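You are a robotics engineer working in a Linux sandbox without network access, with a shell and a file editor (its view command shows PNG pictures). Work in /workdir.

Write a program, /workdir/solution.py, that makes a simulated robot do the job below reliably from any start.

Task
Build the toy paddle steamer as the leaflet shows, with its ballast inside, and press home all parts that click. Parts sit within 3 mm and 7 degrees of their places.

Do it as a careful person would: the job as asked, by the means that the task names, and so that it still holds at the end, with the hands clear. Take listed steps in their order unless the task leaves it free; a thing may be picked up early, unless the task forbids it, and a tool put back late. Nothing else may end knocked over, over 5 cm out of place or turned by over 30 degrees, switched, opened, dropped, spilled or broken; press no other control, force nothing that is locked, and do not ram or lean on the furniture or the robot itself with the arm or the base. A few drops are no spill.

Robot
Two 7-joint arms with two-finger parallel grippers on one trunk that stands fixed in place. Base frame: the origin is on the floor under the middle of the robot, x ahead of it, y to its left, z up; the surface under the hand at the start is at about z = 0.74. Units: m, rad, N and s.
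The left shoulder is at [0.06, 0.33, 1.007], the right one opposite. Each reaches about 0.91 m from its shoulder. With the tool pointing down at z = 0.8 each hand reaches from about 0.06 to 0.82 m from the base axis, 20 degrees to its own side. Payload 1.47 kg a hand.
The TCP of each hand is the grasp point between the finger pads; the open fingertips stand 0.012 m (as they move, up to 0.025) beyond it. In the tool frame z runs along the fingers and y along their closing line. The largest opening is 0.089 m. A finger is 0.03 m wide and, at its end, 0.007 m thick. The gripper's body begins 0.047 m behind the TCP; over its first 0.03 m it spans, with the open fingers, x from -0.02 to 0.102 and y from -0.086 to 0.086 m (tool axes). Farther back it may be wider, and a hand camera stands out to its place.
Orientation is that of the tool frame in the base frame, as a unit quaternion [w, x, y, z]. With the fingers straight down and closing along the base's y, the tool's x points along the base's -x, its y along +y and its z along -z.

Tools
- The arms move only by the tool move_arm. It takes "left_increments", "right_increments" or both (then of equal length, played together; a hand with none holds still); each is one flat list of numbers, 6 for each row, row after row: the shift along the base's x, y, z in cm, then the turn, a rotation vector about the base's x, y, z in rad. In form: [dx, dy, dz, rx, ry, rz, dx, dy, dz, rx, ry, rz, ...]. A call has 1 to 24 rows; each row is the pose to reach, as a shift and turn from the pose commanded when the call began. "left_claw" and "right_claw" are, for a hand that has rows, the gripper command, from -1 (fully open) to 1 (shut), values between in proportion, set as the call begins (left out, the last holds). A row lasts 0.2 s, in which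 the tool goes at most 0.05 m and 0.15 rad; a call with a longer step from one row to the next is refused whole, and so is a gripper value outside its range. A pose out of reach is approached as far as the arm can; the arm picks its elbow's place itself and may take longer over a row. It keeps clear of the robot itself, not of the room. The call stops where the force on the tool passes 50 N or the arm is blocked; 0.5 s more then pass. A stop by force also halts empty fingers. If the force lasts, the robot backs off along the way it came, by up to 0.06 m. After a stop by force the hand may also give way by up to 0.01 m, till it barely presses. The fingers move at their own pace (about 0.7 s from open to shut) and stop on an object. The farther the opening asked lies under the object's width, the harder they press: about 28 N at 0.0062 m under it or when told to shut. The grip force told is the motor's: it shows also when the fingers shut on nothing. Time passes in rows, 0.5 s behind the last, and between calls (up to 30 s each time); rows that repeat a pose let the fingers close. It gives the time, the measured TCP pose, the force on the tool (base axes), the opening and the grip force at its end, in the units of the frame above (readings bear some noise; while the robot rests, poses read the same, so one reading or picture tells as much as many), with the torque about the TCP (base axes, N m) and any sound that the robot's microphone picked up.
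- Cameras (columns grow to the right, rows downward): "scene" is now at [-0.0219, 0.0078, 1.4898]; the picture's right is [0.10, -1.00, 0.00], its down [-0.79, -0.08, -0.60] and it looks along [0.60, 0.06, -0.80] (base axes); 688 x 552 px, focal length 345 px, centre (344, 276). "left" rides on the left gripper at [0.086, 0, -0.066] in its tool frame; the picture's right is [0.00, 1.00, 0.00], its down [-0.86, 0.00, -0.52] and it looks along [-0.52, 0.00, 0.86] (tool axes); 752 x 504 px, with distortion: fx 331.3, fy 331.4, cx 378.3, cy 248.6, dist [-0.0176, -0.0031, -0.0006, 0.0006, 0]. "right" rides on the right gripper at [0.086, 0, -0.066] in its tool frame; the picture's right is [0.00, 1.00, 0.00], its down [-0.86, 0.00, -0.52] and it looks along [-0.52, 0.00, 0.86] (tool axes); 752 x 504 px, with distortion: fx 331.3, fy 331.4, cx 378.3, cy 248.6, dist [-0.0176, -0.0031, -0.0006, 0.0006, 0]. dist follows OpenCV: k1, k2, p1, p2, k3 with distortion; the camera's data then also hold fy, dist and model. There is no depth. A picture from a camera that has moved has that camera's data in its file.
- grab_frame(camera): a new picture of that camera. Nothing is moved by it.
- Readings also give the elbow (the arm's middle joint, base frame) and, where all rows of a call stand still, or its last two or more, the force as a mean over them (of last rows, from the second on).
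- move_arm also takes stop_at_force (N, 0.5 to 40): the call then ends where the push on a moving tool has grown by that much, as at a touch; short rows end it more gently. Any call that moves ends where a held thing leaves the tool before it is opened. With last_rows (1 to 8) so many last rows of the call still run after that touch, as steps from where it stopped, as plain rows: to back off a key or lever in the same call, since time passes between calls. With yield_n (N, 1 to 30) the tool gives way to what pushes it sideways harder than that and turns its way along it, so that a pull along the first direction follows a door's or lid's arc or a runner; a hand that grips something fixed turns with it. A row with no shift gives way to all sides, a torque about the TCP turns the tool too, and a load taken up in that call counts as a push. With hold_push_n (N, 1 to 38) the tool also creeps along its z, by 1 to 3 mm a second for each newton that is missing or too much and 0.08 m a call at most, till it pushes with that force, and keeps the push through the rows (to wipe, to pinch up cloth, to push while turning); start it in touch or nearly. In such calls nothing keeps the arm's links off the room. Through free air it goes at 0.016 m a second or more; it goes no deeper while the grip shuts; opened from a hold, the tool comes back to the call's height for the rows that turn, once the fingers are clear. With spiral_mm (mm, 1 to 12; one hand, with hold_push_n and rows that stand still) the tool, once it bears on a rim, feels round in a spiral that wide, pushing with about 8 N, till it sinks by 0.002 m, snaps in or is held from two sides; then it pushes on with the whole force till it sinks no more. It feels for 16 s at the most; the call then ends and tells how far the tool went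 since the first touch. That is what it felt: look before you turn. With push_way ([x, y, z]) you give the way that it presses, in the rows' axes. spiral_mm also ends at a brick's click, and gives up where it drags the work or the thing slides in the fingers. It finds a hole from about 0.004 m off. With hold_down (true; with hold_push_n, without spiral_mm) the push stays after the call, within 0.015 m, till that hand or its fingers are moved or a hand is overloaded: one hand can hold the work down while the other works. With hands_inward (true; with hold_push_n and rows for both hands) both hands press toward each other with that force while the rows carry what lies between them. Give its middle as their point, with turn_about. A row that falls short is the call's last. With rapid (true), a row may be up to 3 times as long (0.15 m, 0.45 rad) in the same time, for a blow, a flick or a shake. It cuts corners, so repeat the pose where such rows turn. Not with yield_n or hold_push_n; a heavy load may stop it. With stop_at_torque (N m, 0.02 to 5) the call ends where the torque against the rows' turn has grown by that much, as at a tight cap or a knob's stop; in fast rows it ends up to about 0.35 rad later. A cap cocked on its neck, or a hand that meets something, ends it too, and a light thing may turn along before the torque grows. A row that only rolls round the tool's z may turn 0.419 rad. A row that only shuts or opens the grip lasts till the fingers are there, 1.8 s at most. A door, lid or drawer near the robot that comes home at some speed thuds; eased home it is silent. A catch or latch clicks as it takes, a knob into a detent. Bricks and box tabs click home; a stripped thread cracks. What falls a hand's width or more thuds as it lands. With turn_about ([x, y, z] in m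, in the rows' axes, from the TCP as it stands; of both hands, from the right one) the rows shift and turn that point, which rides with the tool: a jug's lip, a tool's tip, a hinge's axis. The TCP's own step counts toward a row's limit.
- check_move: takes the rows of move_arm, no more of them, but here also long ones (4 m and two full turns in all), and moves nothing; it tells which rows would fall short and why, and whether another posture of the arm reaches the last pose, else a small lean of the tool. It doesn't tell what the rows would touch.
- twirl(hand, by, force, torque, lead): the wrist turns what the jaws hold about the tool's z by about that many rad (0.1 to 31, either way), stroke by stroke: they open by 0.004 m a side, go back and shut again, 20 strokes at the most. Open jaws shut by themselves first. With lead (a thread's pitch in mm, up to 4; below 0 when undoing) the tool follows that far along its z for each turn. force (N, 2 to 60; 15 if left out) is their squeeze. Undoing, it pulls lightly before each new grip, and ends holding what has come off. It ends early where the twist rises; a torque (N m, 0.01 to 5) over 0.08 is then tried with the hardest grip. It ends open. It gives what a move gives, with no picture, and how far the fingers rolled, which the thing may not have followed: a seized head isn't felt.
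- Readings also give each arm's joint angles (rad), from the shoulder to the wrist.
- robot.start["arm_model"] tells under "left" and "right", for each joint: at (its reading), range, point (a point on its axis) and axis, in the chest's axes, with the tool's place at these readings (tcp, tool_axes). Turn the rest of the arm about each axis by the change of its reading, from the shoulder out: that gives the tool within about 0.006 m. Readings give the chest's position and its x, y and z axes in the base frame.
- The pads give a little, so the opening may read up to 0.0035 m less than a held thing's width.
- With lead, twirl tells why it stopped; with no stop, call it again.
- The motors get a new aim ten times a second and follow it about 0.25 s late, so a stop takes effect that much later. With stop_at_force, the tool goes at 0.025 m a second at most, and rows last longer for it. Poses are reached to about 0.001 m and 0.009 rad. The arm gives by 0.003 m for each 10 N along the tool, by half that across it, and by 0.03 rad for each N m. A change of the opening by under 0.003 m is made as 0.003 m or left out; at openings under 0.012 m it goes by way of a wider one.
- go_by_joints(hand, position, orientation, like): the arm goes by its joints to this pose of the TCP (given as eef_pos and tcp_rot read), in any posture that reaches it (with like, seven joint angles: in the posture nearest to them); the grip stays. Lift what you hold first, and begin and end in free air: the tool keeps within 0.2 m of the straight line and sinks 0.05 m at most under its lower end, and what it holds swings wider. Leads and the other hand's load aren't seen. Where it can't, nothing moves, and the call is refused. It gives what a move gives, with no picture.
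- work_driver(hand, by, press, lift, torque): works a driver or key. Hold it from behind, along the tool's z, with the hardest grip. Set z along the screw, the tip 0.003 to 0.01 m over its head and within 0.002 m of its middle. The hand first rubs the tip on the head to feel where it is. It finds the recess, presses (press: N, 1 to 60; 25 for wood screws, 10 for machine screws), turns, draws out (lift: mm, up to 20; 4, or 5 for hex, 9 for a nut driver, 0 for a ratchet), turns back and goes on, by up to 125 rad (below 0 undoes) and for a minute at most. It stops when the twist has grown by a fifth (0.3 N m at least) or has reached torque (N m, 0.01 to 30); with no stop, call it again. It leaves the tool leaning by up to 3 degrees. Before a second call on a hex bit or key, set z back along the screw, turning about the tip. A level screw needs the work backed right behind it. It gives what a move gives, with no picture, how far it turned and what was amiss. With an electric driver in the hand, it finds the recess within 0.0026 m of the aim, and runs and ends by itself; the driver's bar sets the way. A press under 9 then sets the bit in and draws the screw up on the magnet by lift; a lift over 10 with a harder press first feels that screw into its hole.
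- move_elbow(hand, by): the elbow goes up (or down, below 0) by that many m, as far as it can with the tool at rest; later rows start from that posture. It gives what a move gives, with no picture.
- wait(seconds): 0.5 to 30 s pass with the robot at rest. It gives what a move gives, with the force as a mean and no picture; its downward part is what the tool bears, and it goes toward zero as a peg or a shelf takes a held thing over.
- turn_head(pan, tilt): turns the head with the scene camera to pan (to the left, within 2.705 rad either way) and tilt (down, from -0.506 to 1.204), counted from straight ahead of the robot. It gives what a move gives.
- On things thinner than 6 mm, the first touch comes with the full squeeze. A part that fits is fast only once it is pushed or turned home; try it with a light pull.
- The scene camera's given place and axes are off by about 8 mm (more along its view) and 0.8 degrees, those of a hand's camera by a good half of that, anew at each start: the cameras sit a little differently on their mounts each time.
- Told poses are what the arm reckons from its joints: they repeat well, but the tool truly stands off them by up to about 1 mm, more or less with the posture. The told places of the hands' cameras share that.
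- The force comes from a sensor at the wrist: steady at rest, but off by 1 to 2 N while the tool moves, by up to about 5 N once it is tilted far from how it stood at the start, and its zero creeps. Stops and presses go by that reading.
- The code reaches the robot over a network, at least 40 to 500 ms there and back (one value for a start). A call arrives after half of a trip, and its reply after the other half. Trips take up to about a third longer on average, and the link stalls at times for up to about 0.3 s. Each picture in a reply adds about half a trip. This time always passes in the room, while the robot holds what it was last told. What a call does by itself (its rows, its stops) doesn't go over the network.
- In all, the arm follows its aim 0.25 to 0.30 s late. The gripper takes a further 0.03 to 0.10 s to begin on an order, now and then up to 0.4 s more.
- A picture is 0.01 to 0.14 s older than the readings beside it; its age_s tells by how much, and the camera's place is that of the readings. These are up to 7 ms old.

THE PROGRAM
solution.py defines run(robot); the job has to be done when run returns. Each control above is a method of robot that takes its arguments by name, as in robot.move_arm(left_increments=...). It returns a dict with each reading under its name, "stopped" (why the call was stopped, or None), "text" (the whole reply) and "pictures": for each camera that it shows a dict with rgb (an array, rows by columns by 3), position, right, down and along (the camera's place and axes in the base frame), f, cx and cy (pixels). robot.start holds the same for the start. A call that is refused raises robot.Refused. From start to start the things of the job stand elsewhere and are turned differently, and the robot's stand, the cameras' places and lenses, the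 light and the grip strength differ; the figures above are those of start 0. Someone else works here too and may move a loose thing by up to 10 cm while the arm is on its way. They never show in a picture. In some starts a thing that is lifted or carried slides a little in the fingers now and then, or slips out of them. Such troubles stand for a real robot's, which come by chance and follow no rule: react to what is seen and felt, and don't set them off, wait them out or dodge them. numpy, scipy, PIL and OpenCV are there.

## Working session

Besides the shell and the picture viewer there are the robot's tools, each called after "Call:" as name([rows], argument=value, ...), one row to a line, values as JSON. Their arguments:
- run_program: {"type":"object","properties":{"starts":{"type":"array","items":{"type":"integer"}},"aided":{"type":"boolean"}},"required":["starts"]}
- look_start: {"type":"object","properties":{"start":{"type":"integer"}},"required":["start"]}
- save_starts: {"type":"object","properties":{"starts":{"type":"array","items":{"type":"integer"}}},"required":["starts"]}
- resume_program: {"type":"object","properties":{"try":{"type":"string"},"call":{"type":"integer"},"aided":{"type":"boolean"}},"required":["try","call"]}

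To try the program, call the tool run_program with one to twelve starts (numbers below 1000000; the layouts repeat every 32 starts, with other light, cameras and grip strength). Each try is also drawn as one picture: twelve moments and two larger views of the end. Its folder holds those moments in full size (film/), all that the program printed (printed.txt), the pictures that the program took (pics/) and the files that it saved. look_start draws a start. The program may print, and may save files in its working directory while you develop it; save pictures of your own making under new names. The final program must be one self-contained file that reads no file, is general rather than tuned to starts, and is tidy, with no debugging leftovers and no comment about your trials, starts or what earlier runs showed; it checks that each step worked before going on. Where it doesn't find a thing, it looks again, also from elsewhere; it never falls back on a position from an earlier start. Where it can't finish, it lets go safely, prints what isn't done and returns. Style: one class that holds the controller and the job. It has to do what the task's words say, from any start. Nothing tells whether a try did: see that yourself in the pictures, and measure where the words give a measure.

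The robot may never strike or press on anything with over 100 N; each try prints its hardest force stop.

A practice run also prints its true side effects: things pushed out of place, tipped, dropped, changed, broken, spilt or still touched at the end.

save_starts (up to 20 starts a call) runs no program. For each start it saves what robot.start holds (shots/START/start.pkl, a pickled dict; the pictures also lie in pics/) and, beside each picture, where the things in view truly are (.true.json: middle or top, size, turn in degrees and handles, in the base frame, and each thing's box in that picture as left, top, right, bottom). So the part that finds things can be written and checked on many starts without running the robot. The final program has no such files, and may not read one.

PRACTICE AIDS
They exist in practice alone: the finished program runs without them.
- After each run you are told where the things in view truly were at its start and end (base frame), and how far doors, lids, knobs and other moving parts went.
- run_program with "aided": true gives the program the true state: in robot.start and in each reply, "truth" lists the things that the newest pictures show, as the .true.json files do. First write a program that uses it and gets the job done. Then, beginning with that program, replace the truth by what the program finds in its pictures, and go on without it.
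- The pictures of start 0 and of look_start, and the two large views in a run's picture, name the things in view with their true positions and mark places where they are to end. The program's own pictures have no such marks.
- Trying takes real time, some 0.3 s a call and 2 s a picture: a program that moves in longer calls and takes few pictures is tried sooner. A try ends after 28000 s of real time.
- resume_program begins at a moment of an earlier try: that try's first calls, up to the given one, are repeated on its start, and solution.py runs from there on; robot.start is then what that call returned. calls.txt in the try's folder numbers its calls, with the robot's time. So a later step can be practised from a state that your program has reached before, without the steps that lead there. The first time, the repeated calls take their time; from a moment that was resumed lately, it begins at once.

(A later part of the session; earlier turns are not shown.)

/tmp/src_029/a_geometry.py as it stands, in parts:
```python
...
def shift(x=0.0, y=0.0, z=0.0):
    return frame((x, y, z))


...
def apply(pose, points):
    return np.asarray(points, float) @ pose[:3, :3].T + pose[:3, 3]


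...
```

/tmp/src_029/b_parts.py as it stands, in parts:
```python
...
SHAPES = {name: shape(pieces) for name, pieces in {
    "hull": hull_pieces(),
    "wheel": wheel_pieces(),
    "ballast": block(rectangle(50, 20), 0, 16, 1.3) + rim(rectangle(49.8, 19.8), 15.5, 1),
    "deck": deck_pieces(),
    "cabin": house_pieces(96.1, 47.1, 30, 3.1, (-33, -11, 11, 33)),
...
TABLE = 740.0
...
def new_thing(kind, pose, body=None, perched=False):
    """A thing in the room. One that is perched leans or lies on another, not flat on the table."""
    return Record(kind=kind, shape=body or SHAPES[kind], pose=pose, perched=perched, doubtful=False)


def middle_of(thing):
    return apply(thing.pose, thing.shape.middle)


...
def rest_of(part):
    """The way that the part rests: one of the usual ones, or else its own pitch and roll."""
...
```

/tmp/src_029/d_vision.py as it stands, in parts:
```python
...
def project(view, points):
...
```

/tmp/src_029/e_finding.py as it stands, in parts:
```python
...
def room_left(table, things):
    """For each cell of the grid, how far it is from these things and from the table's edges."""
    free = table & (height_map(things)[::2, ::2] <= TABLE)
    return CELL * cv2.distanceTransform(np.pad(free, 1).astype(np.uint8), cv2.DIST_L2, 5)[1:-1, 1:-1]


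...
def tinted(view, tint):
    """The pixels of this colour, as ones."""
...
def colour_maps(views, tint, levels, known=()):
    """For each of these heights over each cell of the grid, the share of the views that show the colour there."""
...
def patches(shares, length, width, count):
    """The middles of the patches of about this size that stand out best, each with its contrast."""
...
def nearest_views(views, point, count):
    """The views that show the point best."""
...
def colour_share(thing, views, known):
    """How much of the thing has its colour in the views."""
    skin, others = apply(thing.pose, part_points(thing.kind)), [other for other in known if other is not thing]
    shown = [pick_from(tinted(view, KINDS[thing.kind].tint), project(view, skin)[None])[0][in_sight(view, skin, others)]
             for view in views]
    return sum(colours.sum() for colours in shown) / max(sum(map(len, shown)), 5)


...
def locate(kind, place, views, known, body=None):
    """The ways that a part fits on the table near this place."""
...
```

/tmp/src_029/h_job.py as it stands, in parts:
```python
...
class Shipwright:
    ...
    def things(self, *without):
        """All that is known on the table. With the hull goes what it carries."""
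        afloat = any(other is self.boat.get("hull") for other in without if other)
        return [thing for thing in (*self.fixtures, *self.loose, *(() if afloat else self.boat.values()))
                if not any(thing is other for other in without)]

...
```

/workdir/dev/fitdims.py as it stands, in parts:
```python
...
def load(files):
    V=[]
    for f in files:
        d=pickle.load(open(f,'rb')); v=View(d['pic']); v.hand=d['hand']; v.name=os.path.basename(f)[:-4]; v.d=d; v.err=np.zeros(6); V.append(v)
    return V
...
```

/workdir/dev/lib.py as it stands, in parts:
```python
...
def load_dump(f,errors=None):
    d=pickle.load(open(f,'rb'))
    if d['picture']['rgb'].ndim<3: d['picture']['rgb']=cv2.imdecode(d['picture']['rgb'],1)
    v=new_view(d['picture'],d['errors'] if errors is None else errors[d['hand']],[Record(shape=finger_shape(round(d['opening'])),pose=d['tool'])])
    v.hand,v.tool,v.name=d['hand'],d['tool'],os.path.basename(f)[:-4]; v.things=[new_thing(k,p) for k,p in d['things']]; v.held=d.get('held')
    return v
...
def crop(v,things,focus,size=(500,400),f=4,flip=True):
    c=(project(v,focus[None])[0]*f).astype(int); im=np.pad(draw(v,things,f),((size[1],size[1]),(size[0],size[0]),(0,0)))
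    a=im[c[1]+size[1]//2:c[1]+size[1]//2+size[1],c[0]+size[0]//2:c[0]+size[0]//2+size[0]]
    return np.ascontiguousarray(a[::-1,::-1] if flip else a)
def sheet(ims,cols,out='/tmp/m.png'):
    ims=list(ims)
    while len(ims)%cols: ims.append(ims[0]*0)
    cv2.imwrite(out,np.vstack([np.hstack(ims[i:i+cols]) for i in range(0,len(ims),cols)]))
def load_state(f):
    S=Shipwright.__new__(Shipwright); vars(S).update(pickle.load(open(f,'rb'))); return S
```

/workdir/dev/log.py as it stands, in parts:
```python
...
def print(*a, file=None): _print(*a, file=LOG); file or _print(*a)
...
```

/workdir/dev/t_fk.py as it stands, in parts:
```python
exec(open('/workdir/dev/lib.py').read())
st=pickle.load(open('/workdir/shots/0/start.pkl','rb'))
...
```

```bash
cd /workdir; cat > /tmp/t.py <<'E'
exec(open('/workdir/dev/lib.py').read())
F=sorted(glob.glob('/workdir/runs/029_start41/v00*_examine_mast.pkl'))
last=pickle.load(open('/workdir/runs/029_start41/v0067_pick_ballast.pkl','rb'))
S=load_state(sorted(glob.glob('/workdir/runs/029_start41/state*.pkl'))[0])
V=[load_dump(f,S.errors) for f in F[:16]]
m=new_thing('mast',shift(580.5,-370,744))
nv=nearest_views(V,middle_of(m),4)
ims=[crop(v,[m],middle_of(m),(300,400),3) for v in nv]
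known=[t for t in S.things() if t.kind!='mast']
for t in locate('mast',np.array([580,-370.]),V,known): print(t.score,middle_of(t),rest_of(t),colour_share(t,nv[:3],known))
span = np.ptp(SHAPES['mast'].corners, axis=0); room=room_left(S.table,known)
shares = colour_maps(V, 'pale', TABLE + span[2] * np.array([0.35, 0.6, 0.85]), known).mean(0)
print([(p.round(),round(float(h),2)) for p,h in patches(shares * (room > 8), *span[:2], 10)])
for v in nv:
    c=project(v,apply(m.pose,np.array([[0,0,30],[0,0,50.]]))).round().astype(int); tinted(v,'pale'); print(v.colours[c[:,1],c[:,0]].round(2).tolist())
W=[load_dump(f,S.errors) for f in F[16:]]; fm=[t for t in S.loose if t.kind=='mast'][0]
ims+=[crop(v,[fm],middle_of(fm),(300,400),1) for v in W]
sheet(ims,4)
E
python /tmp/t.py
```

```text
0.48725322 [ 580.19 -370.49  781.  ] (0, 0) 0.70052576
0.16807932 [ 575.13 -352.74  745.99] (90, 0) 0.2867234
[(array([ 579., -370.]), 0.53), (array([ 392., -686.]), 0.51), (array([389., 639.]), 0.5), (array([504., 642.]), 0.44), (array([386.,  84.]), 0.43), (array([ 386., -260.]), 0.43), (array([ 840., -686.]), 0.42), (array([532., 642.]), 0.41), (array([568., 642.]), 0.41), (array([484., 642.]), 0.4)]
[[32.619998931884766, 0.3700000047683716, 0.699999988079071], [33.869998931884766, 0.23000000417232513, 0.699999988079071]]
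[[35.77000045776367, 0.3100000023841858, 0.7400000095367432], [39.7400016784668, 0.14000000059604645, 0.7900000214576721]]Traceback (most recent call last):
  File "/tmp/t.py", line 15, in <module>
    c=project(v,apply(m.pose,np.array([[0,0,30],[0,0,50.]]))).round().astype(int); tinted(v,'pale'); print(v.colours[c[:,1],c[:,0]].round(2).tolist())
                                                                                                           ~~~~~~~~~^^^^^^^^^^^^^^^
IndexError: index 507 is out of bounds for axis 0 with size 504
```

View /tmp/m.png

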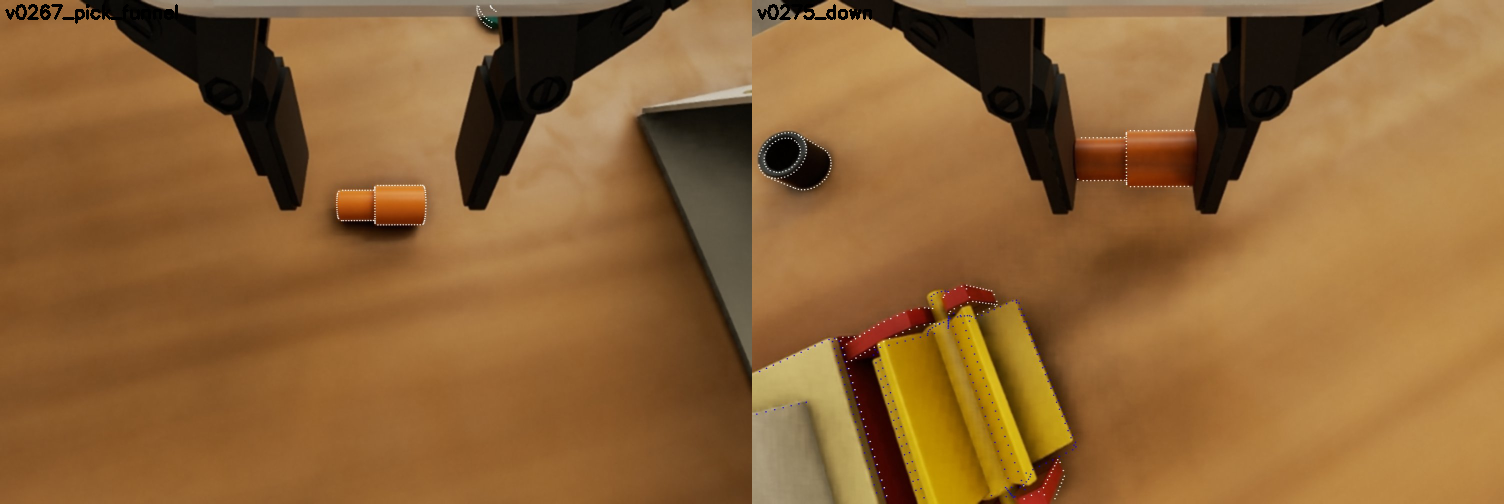

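```bash
cd /workdir && ls -la . src dev && wc -l src/* && cat dev/mk.sh && cat dev/sub.py
```

```text
.:
total 180
drwxr-xr-x  9 agent agent   4096 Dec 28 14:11 .
drwxr-xr-x 22 root  root    4096 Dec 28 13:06 ..
drwxr-xr-x  2 agent agent   4096 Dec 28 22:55 __pycache__
-rw-r--r--  1 agent agent   2078 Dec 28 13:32 ba.py
drwxr-xr-x  2 agent agent   4096 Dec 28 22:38 dev
-rw-r--r--  1 agent agent   1167 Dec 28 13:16 geo.py
-rw-r--r--  1 agent agent    566 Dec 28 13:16 lst.py
-rw-r--r--  1 agent agent    690 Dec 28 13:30 mont.py
-rw-r--r--  1 agent agent   1477 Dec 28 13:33 ortho.py
drwxr-xr-x  2 agent agent   4096 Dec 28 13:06 pics
drwxr-xr-x 89 agent agent   4096 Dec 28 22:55 runs
drwxr-xr-x 18 agent agent   4096 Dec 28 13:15 shots
-rw-r--r--  1 agent agent 119746 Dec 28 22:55 solution.py
drwxr-xr-x  2 agent agent   4096 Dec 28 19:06 src
drwxr-xr-x  3 agent agent   4096 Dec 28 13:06 start0

dev:
total 240
drwxr-xr-x 2 agent agent 4096 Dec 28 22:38 .
drwxr-xr-x 9 agent agent 4096 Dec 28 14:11 ..
-rw-r--r-- 1 agent agent 1200 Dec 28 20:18 an.py
-rw-r--r-- 1 agent agent 2421 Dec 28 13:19 base.py
-rw-r--r-- 1 agent agent 8228 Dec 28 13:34 core.py
-rw-r--r-- 1 agent agent  850 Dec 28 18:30 diag.py
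-rw-r--r-- 1 agent agent 2626 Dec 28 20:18 drop.py
-rw-r--r-- 1 agent agent  575 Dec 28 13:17 ex1.py
-rw-r--r-- 1 agent agent 1990 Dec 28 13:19 ex2.py
-rw-r--r-- 1 agent agent 1595 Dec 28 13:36 ex3.py
-rw-r--r-- 1 agent agent 4154 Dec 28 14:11 ex5.py
-rw-r--r-- 1 agent agent 3056 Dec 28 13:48 fit1.pkl
-rw-r--r-- 1 agent agent 3056 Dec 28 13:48 fit12.pkl
-rw-r--r-- 1 agent agent 3056 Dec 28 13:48 fit14.pkl
-rw-r--r-- 1 agent agent 3056 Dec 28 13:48 fit15.pkl
-rw-r--r-- 1 agent agent 3056 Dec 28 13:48 fit2.pkl
-rw-r--r-- 1 agent agent 3056 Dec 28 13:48 fit3.pkl
-rw-r--r-- 1 agent agent 3056 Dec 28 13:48 fit5.pkl
-rw-r--r-- 1 agent agent 3056 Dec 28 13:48 fit7.pkl
-rw-r--r-- 1 agent agent 3056 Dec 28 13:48 fit8.pkl
-rw-r--r-- 1 agent agent 3056 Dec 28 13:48 fit9.pkl
-rw-r--r-- 1 agent agent 6769 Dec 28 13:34 fitdims.py
-rw-r--r-- 1 agent agent 2849 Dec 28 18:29 lib.py
-rw-r--r-- 1 agent agent 8337 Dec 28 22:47 log.py
-rwxr-xr-x 1 agent agent  102 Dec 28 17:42 lv.sh
-rw-r--r-- 1 agent agent  573 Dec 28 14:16 m.py
-rwxr-xr-x 1 agent agent  163 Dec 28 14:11 mk.sh
-rw-r--r-- 1 agent agent    1 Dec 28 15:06 none.py
-rw-r--r-- 1 agent agent 4237 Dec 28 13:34 pmodels.py
-rw-r--r-- 1 agent agent  657 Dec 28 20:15 sh.py
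-rw-r--r-- 1 agent agent  890 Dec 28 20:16 st.py
-rw-r--r-- 1 agent agent 3363 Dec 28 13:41 start0_fit.pkl
-rw-r--r-- 1 agent agent  351 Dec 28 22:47 sub.py
-rw-r--r-- 1 agent agent  475 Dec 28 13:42 survey_ex.py
-rw-r--r-- 1 agent agent 1050 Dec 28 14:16 t_cal.py
-rw-r--r-- 1 agent agent 1439 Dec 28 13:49 t_col.py
-rw-r--r-- 1 agent agent  644 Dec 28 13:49 t_col2.py
-rw-r--r-- 1 agent agent  918 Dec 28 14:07 t_dbg.py
-rw-r--r-- 1 agent agent 1766 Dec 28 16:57 t_dims.py
-rw-r--r-- 1 agent agent 1167 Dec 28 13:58 t_find.py
-rw-r--r-- 1 agent agent 1353 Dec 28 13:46 t_fit.py
-rw-r--r-- 1 agent agent  932 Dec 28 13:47 t_fit2.py
-rw-r--r-- 1 agent agent  917 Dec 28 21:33 t_fk.py
-rw-r--r-- 1 agent agent 1909 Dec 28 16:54 t_held.py
-rw-r--r-- 1 agent agent  979 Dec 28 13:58 t_ik.py
-rw-r--r-- 1 agent agent  464 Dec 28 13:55 t_map.py
-rw-r--r-- 1 agent agent 1356 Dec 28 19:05 t_odd.py
-rw-r--r-- 1 agent agent 1527 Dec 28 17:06 t_perch.py
-rw-r--r-- 1 agent agent 3292 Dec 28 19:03 t_plan.py
-rw-r--r-- 1 agent agent  899 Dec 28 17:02 t_stock.py
-rw-r--r-- 1 agent agent 1151 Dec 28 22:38 x.py
-rw-r--r-- 1 agent agent 1176 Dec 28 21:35 x_press.py
-rw-r--r-- 1 agent agent  760 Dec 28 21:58 x_rest.py

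src:
total 132
drwxr-xr-x 2 agent agent  4096 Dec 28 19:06 .
drwxr-xr-x 9 agent agent  4096 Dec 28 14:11 ..
-rw-r--r-- 1 agent agent  9391 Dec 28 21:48 a_geometry.py
-rw-r--r-- 1 agent agent 12128 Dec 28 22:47 b_parts.py
-rw-r--r-- 1 agent agent  1481 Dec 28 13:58 c_hand.py
-rw-r--r-- 1 agent agent  9069 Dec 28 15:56 d_vision.py
-rw-r--r-- 1 agent agent 17310 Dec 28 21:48 e_finding.py
-rw-r--r-- 1 agent agent  7941 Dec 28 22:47 f_arm.py
-rw-r--r-- 1 agent agent  9230 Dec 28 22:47 g_plans.py
-rw-r--r-- 1 agent agent 42233 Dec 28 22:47 h_job.py
   229 src/a_geometry.py
   242 src/b_parts.py
    32 src/c_hand.py
   170 src/d_vision.py
   325 src/e_finding.py
   156 src/f_arm.py
   159 src/g_plans.py
   779 src/h_job.py
  2092 total
#!/bin/bash
cd /workdir
if [ -z "$1" ]; then cat src/*.py > solution.py; else cat src/*.py dev/log.py dev/$1.py > solution.py; fi
python -m py_compile solution.py
def _p(f): return '/workdir/'+(f if '/' in f else f'src/{f}.py')
def sub(f,a,b,n=1):
    f=_p(f)
    s=open(f).read(); assert s.count(a)>=1,(f,a); open(f,'w').write(s.replace(a,b) if n==0 else s.replace(a,b,n))
def between(f,a,b,new):
    f=_p(f)
    s=open(f).read(); i=s.index(a); j=s.index(b,i) if b else len(s); open(f,'w').write(s[:i]+new+s[j:])
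```

```bash
cd /workdir && sed -n 1,520p src/h_job.py
```

```text
# ---------------------------------------------------------------- the job

def joint(name, kind, base, place, overlap, press=None):
    """A part's seat: where it is on its base, and how far the two overlap there. For a part that clicks, press
    tells where the fingertips bear on it: their height, how far forward, their opening and their turn."""
    return Record(name=name, kind=kind, base=base, seat=shift(*place), overlap=overlap, press=press)


# The leaflet's steps after the hull, in their order.
STEPS = [
    [joint("ballast", "ballast", "hull", (-16, 0, 3), 7)],
    [joint("paddle wheel", "wheel", "hull", (-140, 0, 29.7), 13)],
    [joint("main deck", "deck", "hull", (0, 0, 28.3), 7, (22, -18, 20, 0))],
    [joint("long cabin", "cabin", "main deck", (-46.2, 0, 10.2), 12, (30, 0, FULL_OPENING, 1.27))],
    [joint("sun deck", "sun deck", "long cabin", (0, 0, 22.2), 8, (12, 0, 26, 0))],
    [joint("aft funnel", "funnel", "sun deck", (-37, 0, 12), 12, (46, 0, 0, 0)),
     joint("fore funnel", "funnel", "sun deck", (-8, 0, 12), 12, (46, 0, 0, 0))],
    [joint("aft band", "band", "aft funnel", (0, 0, 26.1), 20),
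     joint("fore band", "band", "fore funnel", (0, 0, 26.1), 20)],
    [joint("wheelhouse", "wheelhouse", "sun deck", (31, 0, 12), 8, (26, 0, 24, 0.45))],
    [joint("roof", "roof", "wheelhouse", (0, 0, 20), 6, (15, 0, 0, 0))],
    [joint("life ring", "ring", "main deck", (75.8, 0, 10), 16)],
    [joint("port barrel", "barrel", "main deck", (36, 18, 10), 9, (22, 0, 0, 0)),
     joint("starboard barrel", "barrel", "main deck", (36, -18, 10), 9, (22, 0, 0, 0))],
    [joint("mast", "mast", "main deck", (75.8, 0, 10.5), 15.5)],
    [joint("mast lamp", "lamp", "mast", (0, 0, 63.7), 10.3, (18, 0, 0, 0))],
]
JOINTS = sum(STEPS, [])
# Views of the table for the left hand, mirrored for the right: x, y, distance, lean, roll.
SURVEY = [(420, 420, 330, 0.1, 0), (690, 440, 320, 0.55, 0), (720, 120, 320, 0.62, 0),
          (600, 40, 300, 0.25, 1.6), (450, 80, 330, 0.1, 0), (600, 40, 300, 0.3, -1.6)]
SECOND_SURVEY = [(450, 380, 280, 0.1, 1.2), (680, 380, 280, 0.5, -1.0), (760, 150, 260, 0.7, 0.6), (480, 130, 280, 0.1, -1.2)]
CAMERA_SPREAD = (5, 5, 5, 0.007, 0.007, 0.007, 0.006, 1.5, 1.5, 0.001)
EASY_REACH, SHORT_HOP, BOAT_LEEWAY = 700, 120, 60
HANGING_BOAT, LIGHT_PUSH, ENTERING_PUSH, PUSH_IN_GRIP, PUSH_BY_TIPS = 1.2, 6, 9, 25, 47
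MOST_CARRIES, MOST_PRESSES, MOST_SETBACKS = 8, 4, 6


def home(hand):
    place = np.array([480, 470 * SIDES[hand], 1030])
    return tool_pose(place, heading(place - shoulder(hand)))


def nearer_hand(point):
    return min(SIDES, key=lambda hand: norm(point - shoulder(hand)))


def steps_between(start, end, length, turn=0.13):
    step = offset(end, start)
    count = int(max(norm(step[:3]) / length, norm(step[3:]) / turn)) + 1
    return [nudged(start, step * k / count) for k in range(1, count + 1)]


def rows_along(poses):
    """The path through the poses in rows that the arm takes at an even pace."""
    fine = [poses[0]] + [pose for start, end in zip(poses, poses[1:]) for pose in steps_between(start, end, 4, 0.015)]
    steps = np.array([offset(end, start) for start, end in zip(fine, fine[1:])])
    laps = np.cumsum(np.maximum(norm(steps[:, :3], axis=1) / 32, norm(steps[:, 3:], axis=1) / 0.12)).astype(int)
    return [fine[i + 1] for i in np.flatnonzero(np.diff(laps))] + [poses[-1]]


@cache
def finger_shape(opening):
    return shape(finger_pieces(opening))


def seat_poses(kind, seat):
    """All the poses in which a part is right in its seat."""
    rolls = rad([0, 15, -15, 30, -30]) if kind == "wheel" else [0]
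    return [pose @ spin(EY, roll) for pose in likenesses(kind, seat) for roll in rolls]


def best_fit(kind, pose, views, others, guesses):
    """Fits a part from several guesses: an origin, a step from the pose in its axes, a spread and a doubt.
    Gives the fit that agrees best, less its doubt."""
    found = []
    for origin, step, spread, doubt in guesses:
        part = new_thing(kind, origin @ nudged(np.eye(4), np.array(step, float)) @ inv(origin) @ pose)
        reaches = (6, 4, 3, 2, 1.5, 1.5) if doubt else (4, 3, 2, 1.5, 1.5)
        part.score = agreement(fit(views, [freedom([part], origin, spread)], others, reaches))
        found.append((part.score - doubt, part))
    return max(found, key=lambda entry: entry[0])[1]


class Shipwright:
    """Works the robot and builds the boat. A step that goes wrong raises RuntimeError and is begun afresh."""

    def __init__(self, robot):
        self.robot, self.clicked = robot, False
        self.note(robot.start)
        self.aim = dict(self.tool)
        self.errors = {hand: np.zeros(10) for hand in SIDES}
        self.table, self.fixtures, self.loose, self.boat = None, [], [], {}
        self.stocked, self.adrift, self.fast, self.presses = False, False, set(), Counter()
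        self.held, self.focus, self.venture, self.shunned = None, None, None, []

    # ------------------------------------------------------------ moving

    def note(self, reply):
        self.reply = reply
        self.tool = {hand: frame(1000 * np.array(reply[f"{hand}_eef_pos"]),
                                 Rotation.from_quat(np.roll(reply[f"{hand}_tcp_rot"], -1)).as_matrix())
                     for hand in SIDES}
        self.opening = {hand: 1000 * reply[f"{hand}_opening"] for hand in SIDES}
        self.force = {hand: np.array(reply[f"{hand}_force"]) for hand in SIDES}
        self.joints = {hand: np.array(reply[f"{hand}_joint angles"]) for hand in SIDES}
        self.touched = bool(reply.get("stopped")) and "held thing" not in reply["stopped"]
        self.clicked |= any(sound in str(reply.get("heard")) for sound in ("snap", "click"))

    def follow(self, hand, poses, opening=None, pressing=False, **options):
        """Sends the tool through the poses, one a row. Tells whether it got to the last."""
        if opening is not None:
            options[f"{hand}_claw"] = float(np.clip(1 - 2 * opening / FULL_OPENING, -1, 1))
        for first in range(0, len(poses), 21):
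            batch = poses[first:first + 21]
            rows = np.array([offset(pose, self.aim[hand]) for pose in batch]) * (0.1, 0.1, 0.1, 1, 1, 1)
            self.note(self.robot.move_arm(**{f"{hand}_increments": rows.ravel().tolist()}, **options))
            miss = offset(self.tool[hand], batch[-1])
            astray = self.reply["stopped"] or not pressing and (norm(miss[:3]) > 2 or norm(miss[3:]) > 0.03)
            if astray or "now the measured" in self.reply["text"]:
                self.aim[hand] = self.tool[hand]
            else:
                self.aim[hand] = nudged(batch[-1], 0.25 * miss * (not pressing))
            self.check_hold()
            if astray:
                return False
        return True

    def check_hold(self):
        held = self.held
        if held and self.opening[held.hand] < held.grip.width - 4.5:
            self.focus = apply(self.tool[held.hand] @ held.in_tool, held.part.shape.middle)
            self.held, self.venture = None, None
            self.give_up_on(held.part, f"the {held.part.kind} has slipped out of the fingers")

    def slide(self, hand, target, pace=30.0, **options):
        """Goes straight to the target, pace mm a row, unless it touches something. Tells whether it got there."""
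        for _ in range(3):
            arrived = self.follow(hand, steps_between(self.aim[hand], target, pace), **options)
            if arrived or self.touched:
                break
        return arrived

    def grip(self, hand, opening):
        if self.held or abs(self.opening[hand] - opening) > 1:
            self.follow(hand, [self.aim[hand]] * 2, opening)

    def things(self, *without):
        """All that is known on the table. With the hull goes what it carries."""
        afloat = any(other is self.boat.get("hull") for other in without if other)
        return [thing for thing in (*self.fixtures, *self.loose, *(() if afloat else self.boat.values()))
                if not any(thing is other for other in without)]

    def forget(self, part):
        self.loose = [other for other in self.loose if other is not part]

    def bulk(self, hand):
        """Points on the hand and on what it holds, in the tool's frame."""
        load = [apply(self.held.in_tool, part_points(self.held.part.kind))] if self.held else []
        return np.vstack([finger_points(2 * round(self.opening[hand] / 2)), BODY_POINTS, *load])

    def ground(self):
        return terrain(self.things(self.held and self.held.part))

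    def pass_over(self, hand, target):
        """Goes toward the target, over everything that is in the way; a load is kept low. On a long way the boat
        is given a wide berth, as it may have been moved, and the hand comes down by feel. Tells whether it got there."""
        path, ground = route(hand, self.aim[hand], target), np.maximum(self.ground().coarse, TABLE + 16)
        if norm((target - path[0])[:3, 3]) > SHORT_HOP and not (self.held and self.held.part.kind == "hull"):
            ground = np.maximum(ground, cv2.dilate(height_map(self.boat.values()), np.ones((2 * BOAT_LEEWAY + 1,) * 2)))
        points = np.concatenate([placed(path, self.bulk(hand)), links(hand, path)], 1)
        least = path[:, 2, 3].copy()
        if self.held:
            least[1:-1] = 0
        needed = np.maximum(least, maximum_filter(path[:, 2, 3] + 16 - headroom(ground, points), 3))
        heights = np.minimum(np.maximum.accumulate(needed), np.maximum.accumulate(needed[::-1])[::-1])
        high = [within_reach(hand, shift(z=height - pose[2, 3]) @ pose) for height, pose in zip(heights, path)]
        rows = rows_along([path[0], high[0]]) + rows_along(high)
        if heights[-1] < target[2, 3] + 15:
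            return self.follow(hand, rows + rows_along([high[-1], target]))
        return self.follow(hand, rows) and self.slide(hand, target, 4.5, stop_at_force=6)

    def travel(self, hand, target):
        """Goes to the target; if the arm gets into a posture that does not reach it, by way of its rest."""
        for attempt in range(4):
            if self.pass_over(hand, target):
                return
            if self.touched:
                break
            if attempt == 1 or self.joints[hand][5] < -0.1:
                self.rest(hand)
        raise RuntimeError(f"the {hand} arm did not get where it was sent")

    def unwind(self, hand):
        """Raises the hand and leads the arm toward its rest joint by joint, which undoes a twisted wrist."""
        target = home(hand)
        self.slide(hand, shift(z=max(0, target[2, 3] - self.tool[hand][2, 3])) @ self.tool[hand])
        path = [reached_by(hand, self.robot.start["arm_model"][hand], joints)
                for joints in np.linspace(self.joints[hand], posture(hand, target).joints, 30)[1:]]
        path = [shift(z=max(0, self.tool[hand][2, 3] - 30 - pose[2, 3])) @ pose for pose in path]
        self.follow(hand, rows_along([self.aim[hand], *path]))

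    def rest(self, hand):
        """Takes the hand out of the way and sets its elbow upright."""
        target = home(hand)
        usual = posture(hand, target).joints
        for attempt in range(6):
            away, twisted = norm(offset(self.tool[hand], target)) > 30, abs(self.joints[hand] - usual)[4:].max() > 1.5
            if not away and not twisted:
                break
            self.pass_over(hand, target) if away and attempt < 2 and self.joints[hand][5] > 0 else self.unwind(hand)
        else:
            raise RuntimeError(f"the {hand} arm does not come back")
        if abs(self.joints[hand] - usual).max() > 0.25:
            turn = np.roll(Rotation.from_matrix(target[:3, :3]).as_quat(), 1)
            with suppress(self.robot.Refused):
                self.note(self.robot.go_by_joints(hand=hand, position=(target[:3, 3] / 1000).tolist(),
                                                  orientation=turn.tolist(), like=usual.tolist()))
            self.aim[hand] = self.tool[hand]
            self.check_hold()

    def rest_both(self):
        for hand in sorted(SIDES, key=lambda hand: self.tool[hand][2, 3]):
            self.rest(hand)

    # ------------------------------------------------------------ looking

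    def look(self, hand):
        picture = self.robot.grab_frame(camera=hand)["pictures"][hand]
        fingers = Record(shape=finger_shape(round(self.opening[hand])), pose=self.tool[hand])
        view = new_view(picture, self.errors[hand], [fingers])
        view.hand, view.tool = hand, self.tool[hand]
        return view

    def survey(self, plan):
        views = []
        for hand, side in SIDES.items():
            self.rest_both()
            self.grip(hand, FULL_OPENING)
            for x, y, distance, lean, roll in plan:
                self.travel(hand, viewing_pose(hand, np.array([x, side * y, TABLE]), distance, lean, side * roll))
                views.append(self.look(hand))
        return views

    def viewpoints(self, hand, point, distance, rolls):
        """Poses from which the hand's camera looks at the point, and what each costs; the first rolls are the best."""
        choices = list(product((0, 30, 60, 100), np.arange(0, 0.9, 0.1), rolls))
        poses = np.array([viewing_pose(hand, point, distance + more, lean, roll) for more, lean, roll in choices])
        cost = awkwardness(hand, shift(z=-15) @ poses, FULL_OPENING, 0, terrain(self.things(), self.table))
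        return poses, cost + [0.03 * more + 0.3 * lean + abs(roll - rolls[0]) for more, lean, roll in choices]

    def look_from(self, hand, poses, costs):
        """A picture from the best of the poses, if any is within reach."""
        if costs.min() == np.inf:
            return []
        self.grip(hand, FULL_OPENING)
        self.travel(hand, poses[costs.argmin()])
        return [self.look(hand)]

    def look_round(self, point, distance, hand=None, sides=(1, 0, -1)):
        """Pictures of the point from several sides."""
        hand = hand or nearer_hand(point)
        self.rest_both()
        return sum((self.look_from(hand, *self.viewpoints(hand, point, distance, (1.3 * side, 0.7 * side)))
                    for side in sides), [])

    def calibrate(self, views, things, reaches):
        """Fits the things and the cameras' errors to the views together."""
        cameras = {hand: freedom([view for view in views if view.hand == hand], None, CAMERA_SPREAD) for hand in SIDES}
        for hand, camera in cameras.items():
            camera.step = self.errors[hand]
        fit(views, [play(thing) for thing in things], things, reaches, cameras.values())
        self.errors = {hand: camera.step for hand, camera in cameras.items()}

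    def missing(self):
        counts = {kind: KINDS[kind].count - sum(thing.kind == kind for thing in self.things()) for kind in KINDS}
        return {kind: count for kind, count in counts.items() if count > 0}

    def take_stock(self):
        """Finds the table, the leaflet and all parts, and learns how the cameras sit."""
        views, hulls, self.loose = [], [], []
        for plan in (SURVEY, SECOND_SURVEY):
            if not hulls:
                views += self.survey(plan)
                self.table, leaflet = find_table(views)
                reddest = sorted(views, key=lambda view: -tinted(view, "red").sum())[:5]
                hulls = distinct(sum((find("hull", [view], self.table, [leaflet], 1, 0.35) for view in reddest), []))
        if not hulls:
            raise RuntimeError("the hull is not to be seen")
        hull = max(hulls, key=lambda hull: hull.evidence)
        self.fixtures, self.boat["hull"], hull.aboard = [leaflet], hull, np.eye(4)
        self.calibrate(views, [hull], (16, 16, 12, 9, 6, 4, 2.5))
        self.spot(views)
        self.calibrate(views, [hull, *self.loose], (8, 6, 4, 4, 2.5, 1.5))
        for hand in SIDES:
            views += self.look_round(middle_of(hull), 160, hand, (1, -1))
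        self.calibrate(views, [hull, *self.loose], (8, 6, 4, 2.5, 2.5, 1.5, 1.5, 1.5))
        self.table, self.fixtures[0] = find_table(views)
        self.loose = []
        self.spot(views)
        self.stocked = True
        self.search(views)

    def tell_ends(self, part, views):
        """Settles which end of the part is its foot, by its marks."""
        evidence = mark_evidence(part, views, self.things(part))
        part.doubtful = abs(evidence) < 0.15
        if evidence < -0.05 * part.pose[2, 2]:
            part.pose = plainest(part.kind, turned_over(part))

    def look_at_marks(self, part):
        hand, facing = nearer_hand(middle_of(part)), (part.pose @ MARKS[part.kind][0][0])[:3, 2]
        self.rest_both()
        poses, costs = self.viewpoints(hand, middle_of(part), 170, (0, 0.5, -0.5, 1, -1, 1.5, -1.5))
        views = self.look_from(hand, poses, costs - 10 * abs(poses[:, :3, :3] @ CAMERA_WAY @ facing))
        if (self.refit(part, views) or 0) > 0.45:
            self.tell_ends(part, views)
        part.doubtful = False

    def admit(self, part, views):
        """Adds a part that was found to the loose ones."""
        if part.kind in MARKS:
            self.tell_ends(part, views)
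        if in_holder(part.kind, part.pose):
            self.fixtures[1:] = [new_thing("holder", shift(*part.pose[:2, 3], TABLE))]
        self.loose.append(part)

    def spot(self, views):
        """Adds the missing parts that the views show on the table, unless they seem to rest in an unusual way."""
        self.fixtures[1:] = []
        for kind, count in self.missing().items():
            for part in find(kind, views, self.table, self.things(), count):
                if rest_of(part) == KINDS[kind].rests[0]:
                    self.admit(part, views)

    def refit(self, part, views):
        """Fits a part that should still be near where it was. Gives how well it does, or None if the views hardly show it."""
        views, others, score, pose = nearest_views(views, middle_of(part), 3), self.things(part), -1, part.pose
        for aside in np.r_[[np.zeros(3)], 9 * circle(6), 3.5 * circle(6)]:
            seen, doubt = new_thing(part.kind, shift(*aside) @ pose, perched=part.perched), 0.1 * aside.any()
            matches = fit(views, [play(seen, 3, 0.5)], others, (9, 6, 4, 2.5, 1.5, 1.5))
            if not doubt and edge_count(matches) < 0.05 * len(part.shape.core):
                return None
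            rate(seen, matches, views, others)
            if seen.score - doubt > score:
                score, pose = seen.score - doubt, seen.pose if seen.score > 0.4 else pose
            if score > 0.75:
                break
        if score > 0.45:
            part.pose = pose if part.perched else settled(part.kind, pose)
        return score

    def fit_boat(self, views, centre):
        """Fits the boat as a whole. Gives how well it agrees with the views, or None if they hardly show it."""
        hull, fits = self.boat["hull"], []
        level = shift(*hull.pose[:2, 3], TABLE) @ spin(EZ, heading(hull.pose[:3, 0]))
        for forward in (0, 6, -6):
            seen = [new_thing(part.kind, level @ shift(forward) @ part.aboard) for part in self.boat.values()]
            whole = freedom([part for part in seen if part.kind != "wheel"], shift(*centre), (5, 5, 0.7, 0.003, 0.003, 0.05))
            matches = fit(views, [whole], seen + self.things(hull, self.held and self.held.part), (12, 8, 5, 3, 2, 1.5))
            if edge_count(matches) < 60:
                break
            fits.append((agreement(matches), seen[0].pose))
            if agreement(matches) > 0.7:
                break
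        score, pose = max(fits, key=lambda entry: entry[0], default=(None, None))
        if fits and score > 0.45:
            self.moor_at(pose)
        return score

    def moor_at(self, pose):
        """Notes that the hull, with all it carries, is at this pose."""
        for part in self.boat.values():
            part.pose = pose @ part.aboard

    def recognise(self, views):
        """Brings what is known of the table into line with the views."""
        hull = self.boat["hull"]
        score = self.fit_boat(views, middle_of(hull))
        if score is None and self.adrift or score is not None and score < 0.68:
            body = shape(sum((moved(part.aboard, part.shape.pieces) for part in self.boat.values() if part.kind != "wheel"), []))
            fits = [(score or 0, hull.pose)]
            for found in find("hull", views, self.table, self.fixtures, 1, 0.3, body):
                self.moor_at(found.pose)
                fits.append((self.fit_boat(views, middle_of(hull)) or 0, hull.pose))
            score, pose = max(fits, key=lambda entry: entry[0])
            self.moor_at(pose)
        self.adrift = self.adrift if score is None else score < 0.33
        for part in self.loose:
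            near = [view for view in views if norm(view.pose[:3, 3] - middle_of(part)) < 450]
            if (score := self.refit(part, near)) is not None and score < 0.35:
                self.forget(part)

    def examine(self, kind, point, least):
        """Looks closely at a point where a missing part may be, and admits it if it scores over the least."""
        views, known = self.look_round(point, 190 + SHAPES[kind].extent / 2), self.things()
        found = [part for part in locate(kind, point[:2], views, known) if part.height < 5 and fits_among(part, known)]
        if len(views) > 1 and not any(part.score > 0.78 for part in found):
            found += [part for part in locate_perched(kind, point, views, known) if fits_among(part, known)]
        for part in distinct(found)[:1]:
            if part.score > least:
                self.admit(part, views)

    def search(self, views):
        """Looks for what is missing: closely where the views hint at it, then over the whole table."""
        for plan, least in ((SURVEY, 0.6), (SECOND_SURVEY, 0.6), (None, 0.45)):
            for kind, count in {} if self.adrift else self.missing().items():
                points = [middle_of(part) for part in find(kind, views, self.table, self.things(), count, 0.55)]
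                points += glimpses(kind, views, self.table, self.things(), 3)
                for i, point in enumerate(points):
                    if kind in self.missing() and all(norm(point - tried) > 15 for tried in points[:i]):
                        self.examine(kind, point, least)
            if plan and (self.adrift or self.missing()):
                views = self.survey(plan)
                self.recognise(views)
        if self.adrift:
            raise RuntimeError("the boat is not to be seen")

    def sits(self, step, views):
        """Whether the views show the part in its seat; one that clicks need only have entered it."""
        part = self.boat[step.name]
        self.fit_boat(views, part.pose[:3, 3])
        origin, free = frame(middle_of(part), part.pose[:3, :3]), part.kind == "wheel"
        guesses = [(origin, (0, 0, 0, 0, phase, 0), (0.5, 0.5, 0.7, 0.015, 0.1 if free else 0.015, 0.015), 0)
                   for phase in (rad(np.arange(-30, 30, 10)) if free else (0,))]
        guesses += [(origin, (x, y, z, 0, 0, 0), (2, 2, 2, 0.08, 0.3 if free else 0.08, 0.05), 0.12)
                    for x, y, z in product((-1.5, 1.5), (-1.5, 1.5), (3, 7))]
        seen = best_fit(part.kind, part.pose, views, self.things(part), guesses)
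        miss, axis = middle_of(seen) - middle_of(part), 1 if free else 2
        proud = np.clip(miss[2], 0, step.overlap - 4) if step.press else 0
        return (seen.score > 0.4 and norm(miss - proud * EZ) < 2.5
                and seen.pose[:3, axis] @ part.pose[:3, axis] > np.cos(rad(6 + proud))
                and mark_evidence(seen, views, self.things(part)) > -0.2)

    def verify(self, step):
        """Looks closely whether a part is in its seat. If it is not, it counts as missing."""
        self.focus = middle_of(self.boat[step.name])
        if not self.sits(step, self.look_round(self.focus, 170)):
            del self.boat[step.name], self.presses[step.name]
            raise RuntimeError(f"the {step.name} is not in its seat")

    # ------------------------------------------------------------ handling

    def pick(self, way):
        """Takes the part up. Tells whether it did: one that turns out to lie the other way round needs a new plan."""
        hand, grip, part = way.hand, way.grip, way.part
        self.focus, self.venture = middle_of(part), part.pose @ way.likeness @ grip.tool
        rise = (part.pose @ way.likeness)[:3, :3] @ grip.rise
        self.rest_both()
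        self.grip(hand, grip.width + 2 * grip.gap)
        self.travel(hand, shift(*50 * rise) @ self.venture)
        view = self.look(hand)
        score = self.fit_boat([view], middle_of(part)) if part.kind == "hull" else self.refit(part, [view])
        if (score or 0) < 0.45:
            self.give_up_on(part, f"the {part.kind} is not where it was")
        if mark_evidence(part, [view], self.things(part)) < -0.15:
            self.tell_ends(part, [view])
            return False
        grasp = part.pose @ way.likeness @ grip.tool
        top = min((apply(part.pose, part.shape.corners) @ rise).max(), grasp[:3, 3] @ rise + 15)
        tips = (apply(grasp, finger_points(2 * round(self.opening[hand] / 2))) @ rise).min()
        self.slide(hand, shift(*max(0, top + 8 - tips) * rise) @ grasp)
        if not self.slide(hand, grasp, 3, stop_at_force=6) and norm(offset(self.tool[hand], grasp)) > 2:
            self.give_up_on(part, f"the fingers met something over the {part.kind}")
        self.grip(hand, 0)
        if not -4 < self.opening[hand] - grip.width < 2:
            self.give_up_on(part, f"the fingers missed the {part.kind}")
        ideal = inv(grip.tool)
        in_tool = nudged(ideal, offset(inv(self.tool[hand]) @ part.pose @ way.likeness, ideal) * (1, 0, 1, 0, 1, 0))
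        haven = (way.goal, way.rest) if part.perched else (part.pose @ way.likeness, rest_of(part))
        self.held = Record(hand=hand, part=part, grip=grip, in_tool=in_tool, down=-grasp[2, :3], haven=haven)
        self.slide(hand, shift(z=20) @ self.aim[hand], 5)
        return True

    def give_up_on(self, part, reason):
        """Ends the step, and has the part looked for anew."""
        self.forget(part)
        self.adrift = part.kind == "hull"
        raise RuntimeError(reason)

    def fit_held(self, views):
        """Finds how the part lies in the fingers, where it may have slid downward or, less likely, aside or round."""
        held = self.held
        riding = [Record(**vars(view)) for view in views]
        for view in riding:
            view.pose, view.screens = inv(view.tool) @ view.pose, [Record(shape=view.screens[0].shape, pose=np.eye(4))]
        pads = shift(z=tip_depth(held.grip.width) - 6)
        first, last = (np.arctan2(down[0], down[2]) for down in (held.down, -self.tool[held.hand][2, :3]))

        def slides(ways, lengths):
            return [(pads @ spin(EY, down), (0, 0, z, 0, 0, 0), (0.6 + z / 10, 0.5, 2, 0.006, 0.012, 0.006), 0.08)
                    for down, z in product(np.unique(np.linspace(first, last, ways).round(1)), lengths)]

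        guesses = [(pads, np.zeros(6), (0.7, 0.5, 0.5, 0.006, 0.012, 0.006), 0)] + slides(3, (2, 4, 6, 9, 12))
        guesses += [(pads, (x, 0, 0, 0, 0, 0), (1.5, 0.5, 0.7, 0.006, 0.012, 0.006), 0.18) for x in (-8, -4, 4, 8)]
        guesses += [(pads, (0, 0, z, 0, swing, 0), (1, 0.5, 1.5, 0.006, 0.1, 0.006), 0.22)
                    for z, swing in product((0, 4), (0, -0.12, 0.12, -0.25, 0.25))]
        seen = best_fit(held.part.kind, held.in_tool, riding, [], guesses)
        if seen.score < 0.6:
            seen = best_fit(held.part.kind, held.in_tool, riding, [], guesses + slides(8, range(6, 36, 3)))
        held.in_tool = seen.pose
        for view in views:
            view.screens.append(new_thing(held.part.kind, view.tool @ held.in_tool))

    def release(self):
        """Opens the fingers a little and lifts them clear."""
        held, self.held = self.held, None
        self.grip(held.hand, held.grip.width + 2 * LEAVING_GAP)
        self.slide(held.hand, shift(z=45) @ self.aim[held.hand], 8)

    def set_down(self, goal, rest):
        held = self.held
        hand, part = held.hand, held.part
        self.focus, self.venture = apply(goal, part.shape.middle), goal @ held.grip.tool
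        self.travel(hand, shift(z=20) @ goal @ inv(held.in_tool))
        self.fit_held([self.look(hand)])
        target = goal @ inv(held.in_tool)
        self.slide(hand, shift(z=15 if in_holder(part.kind, goal) else 7) @ target)
```

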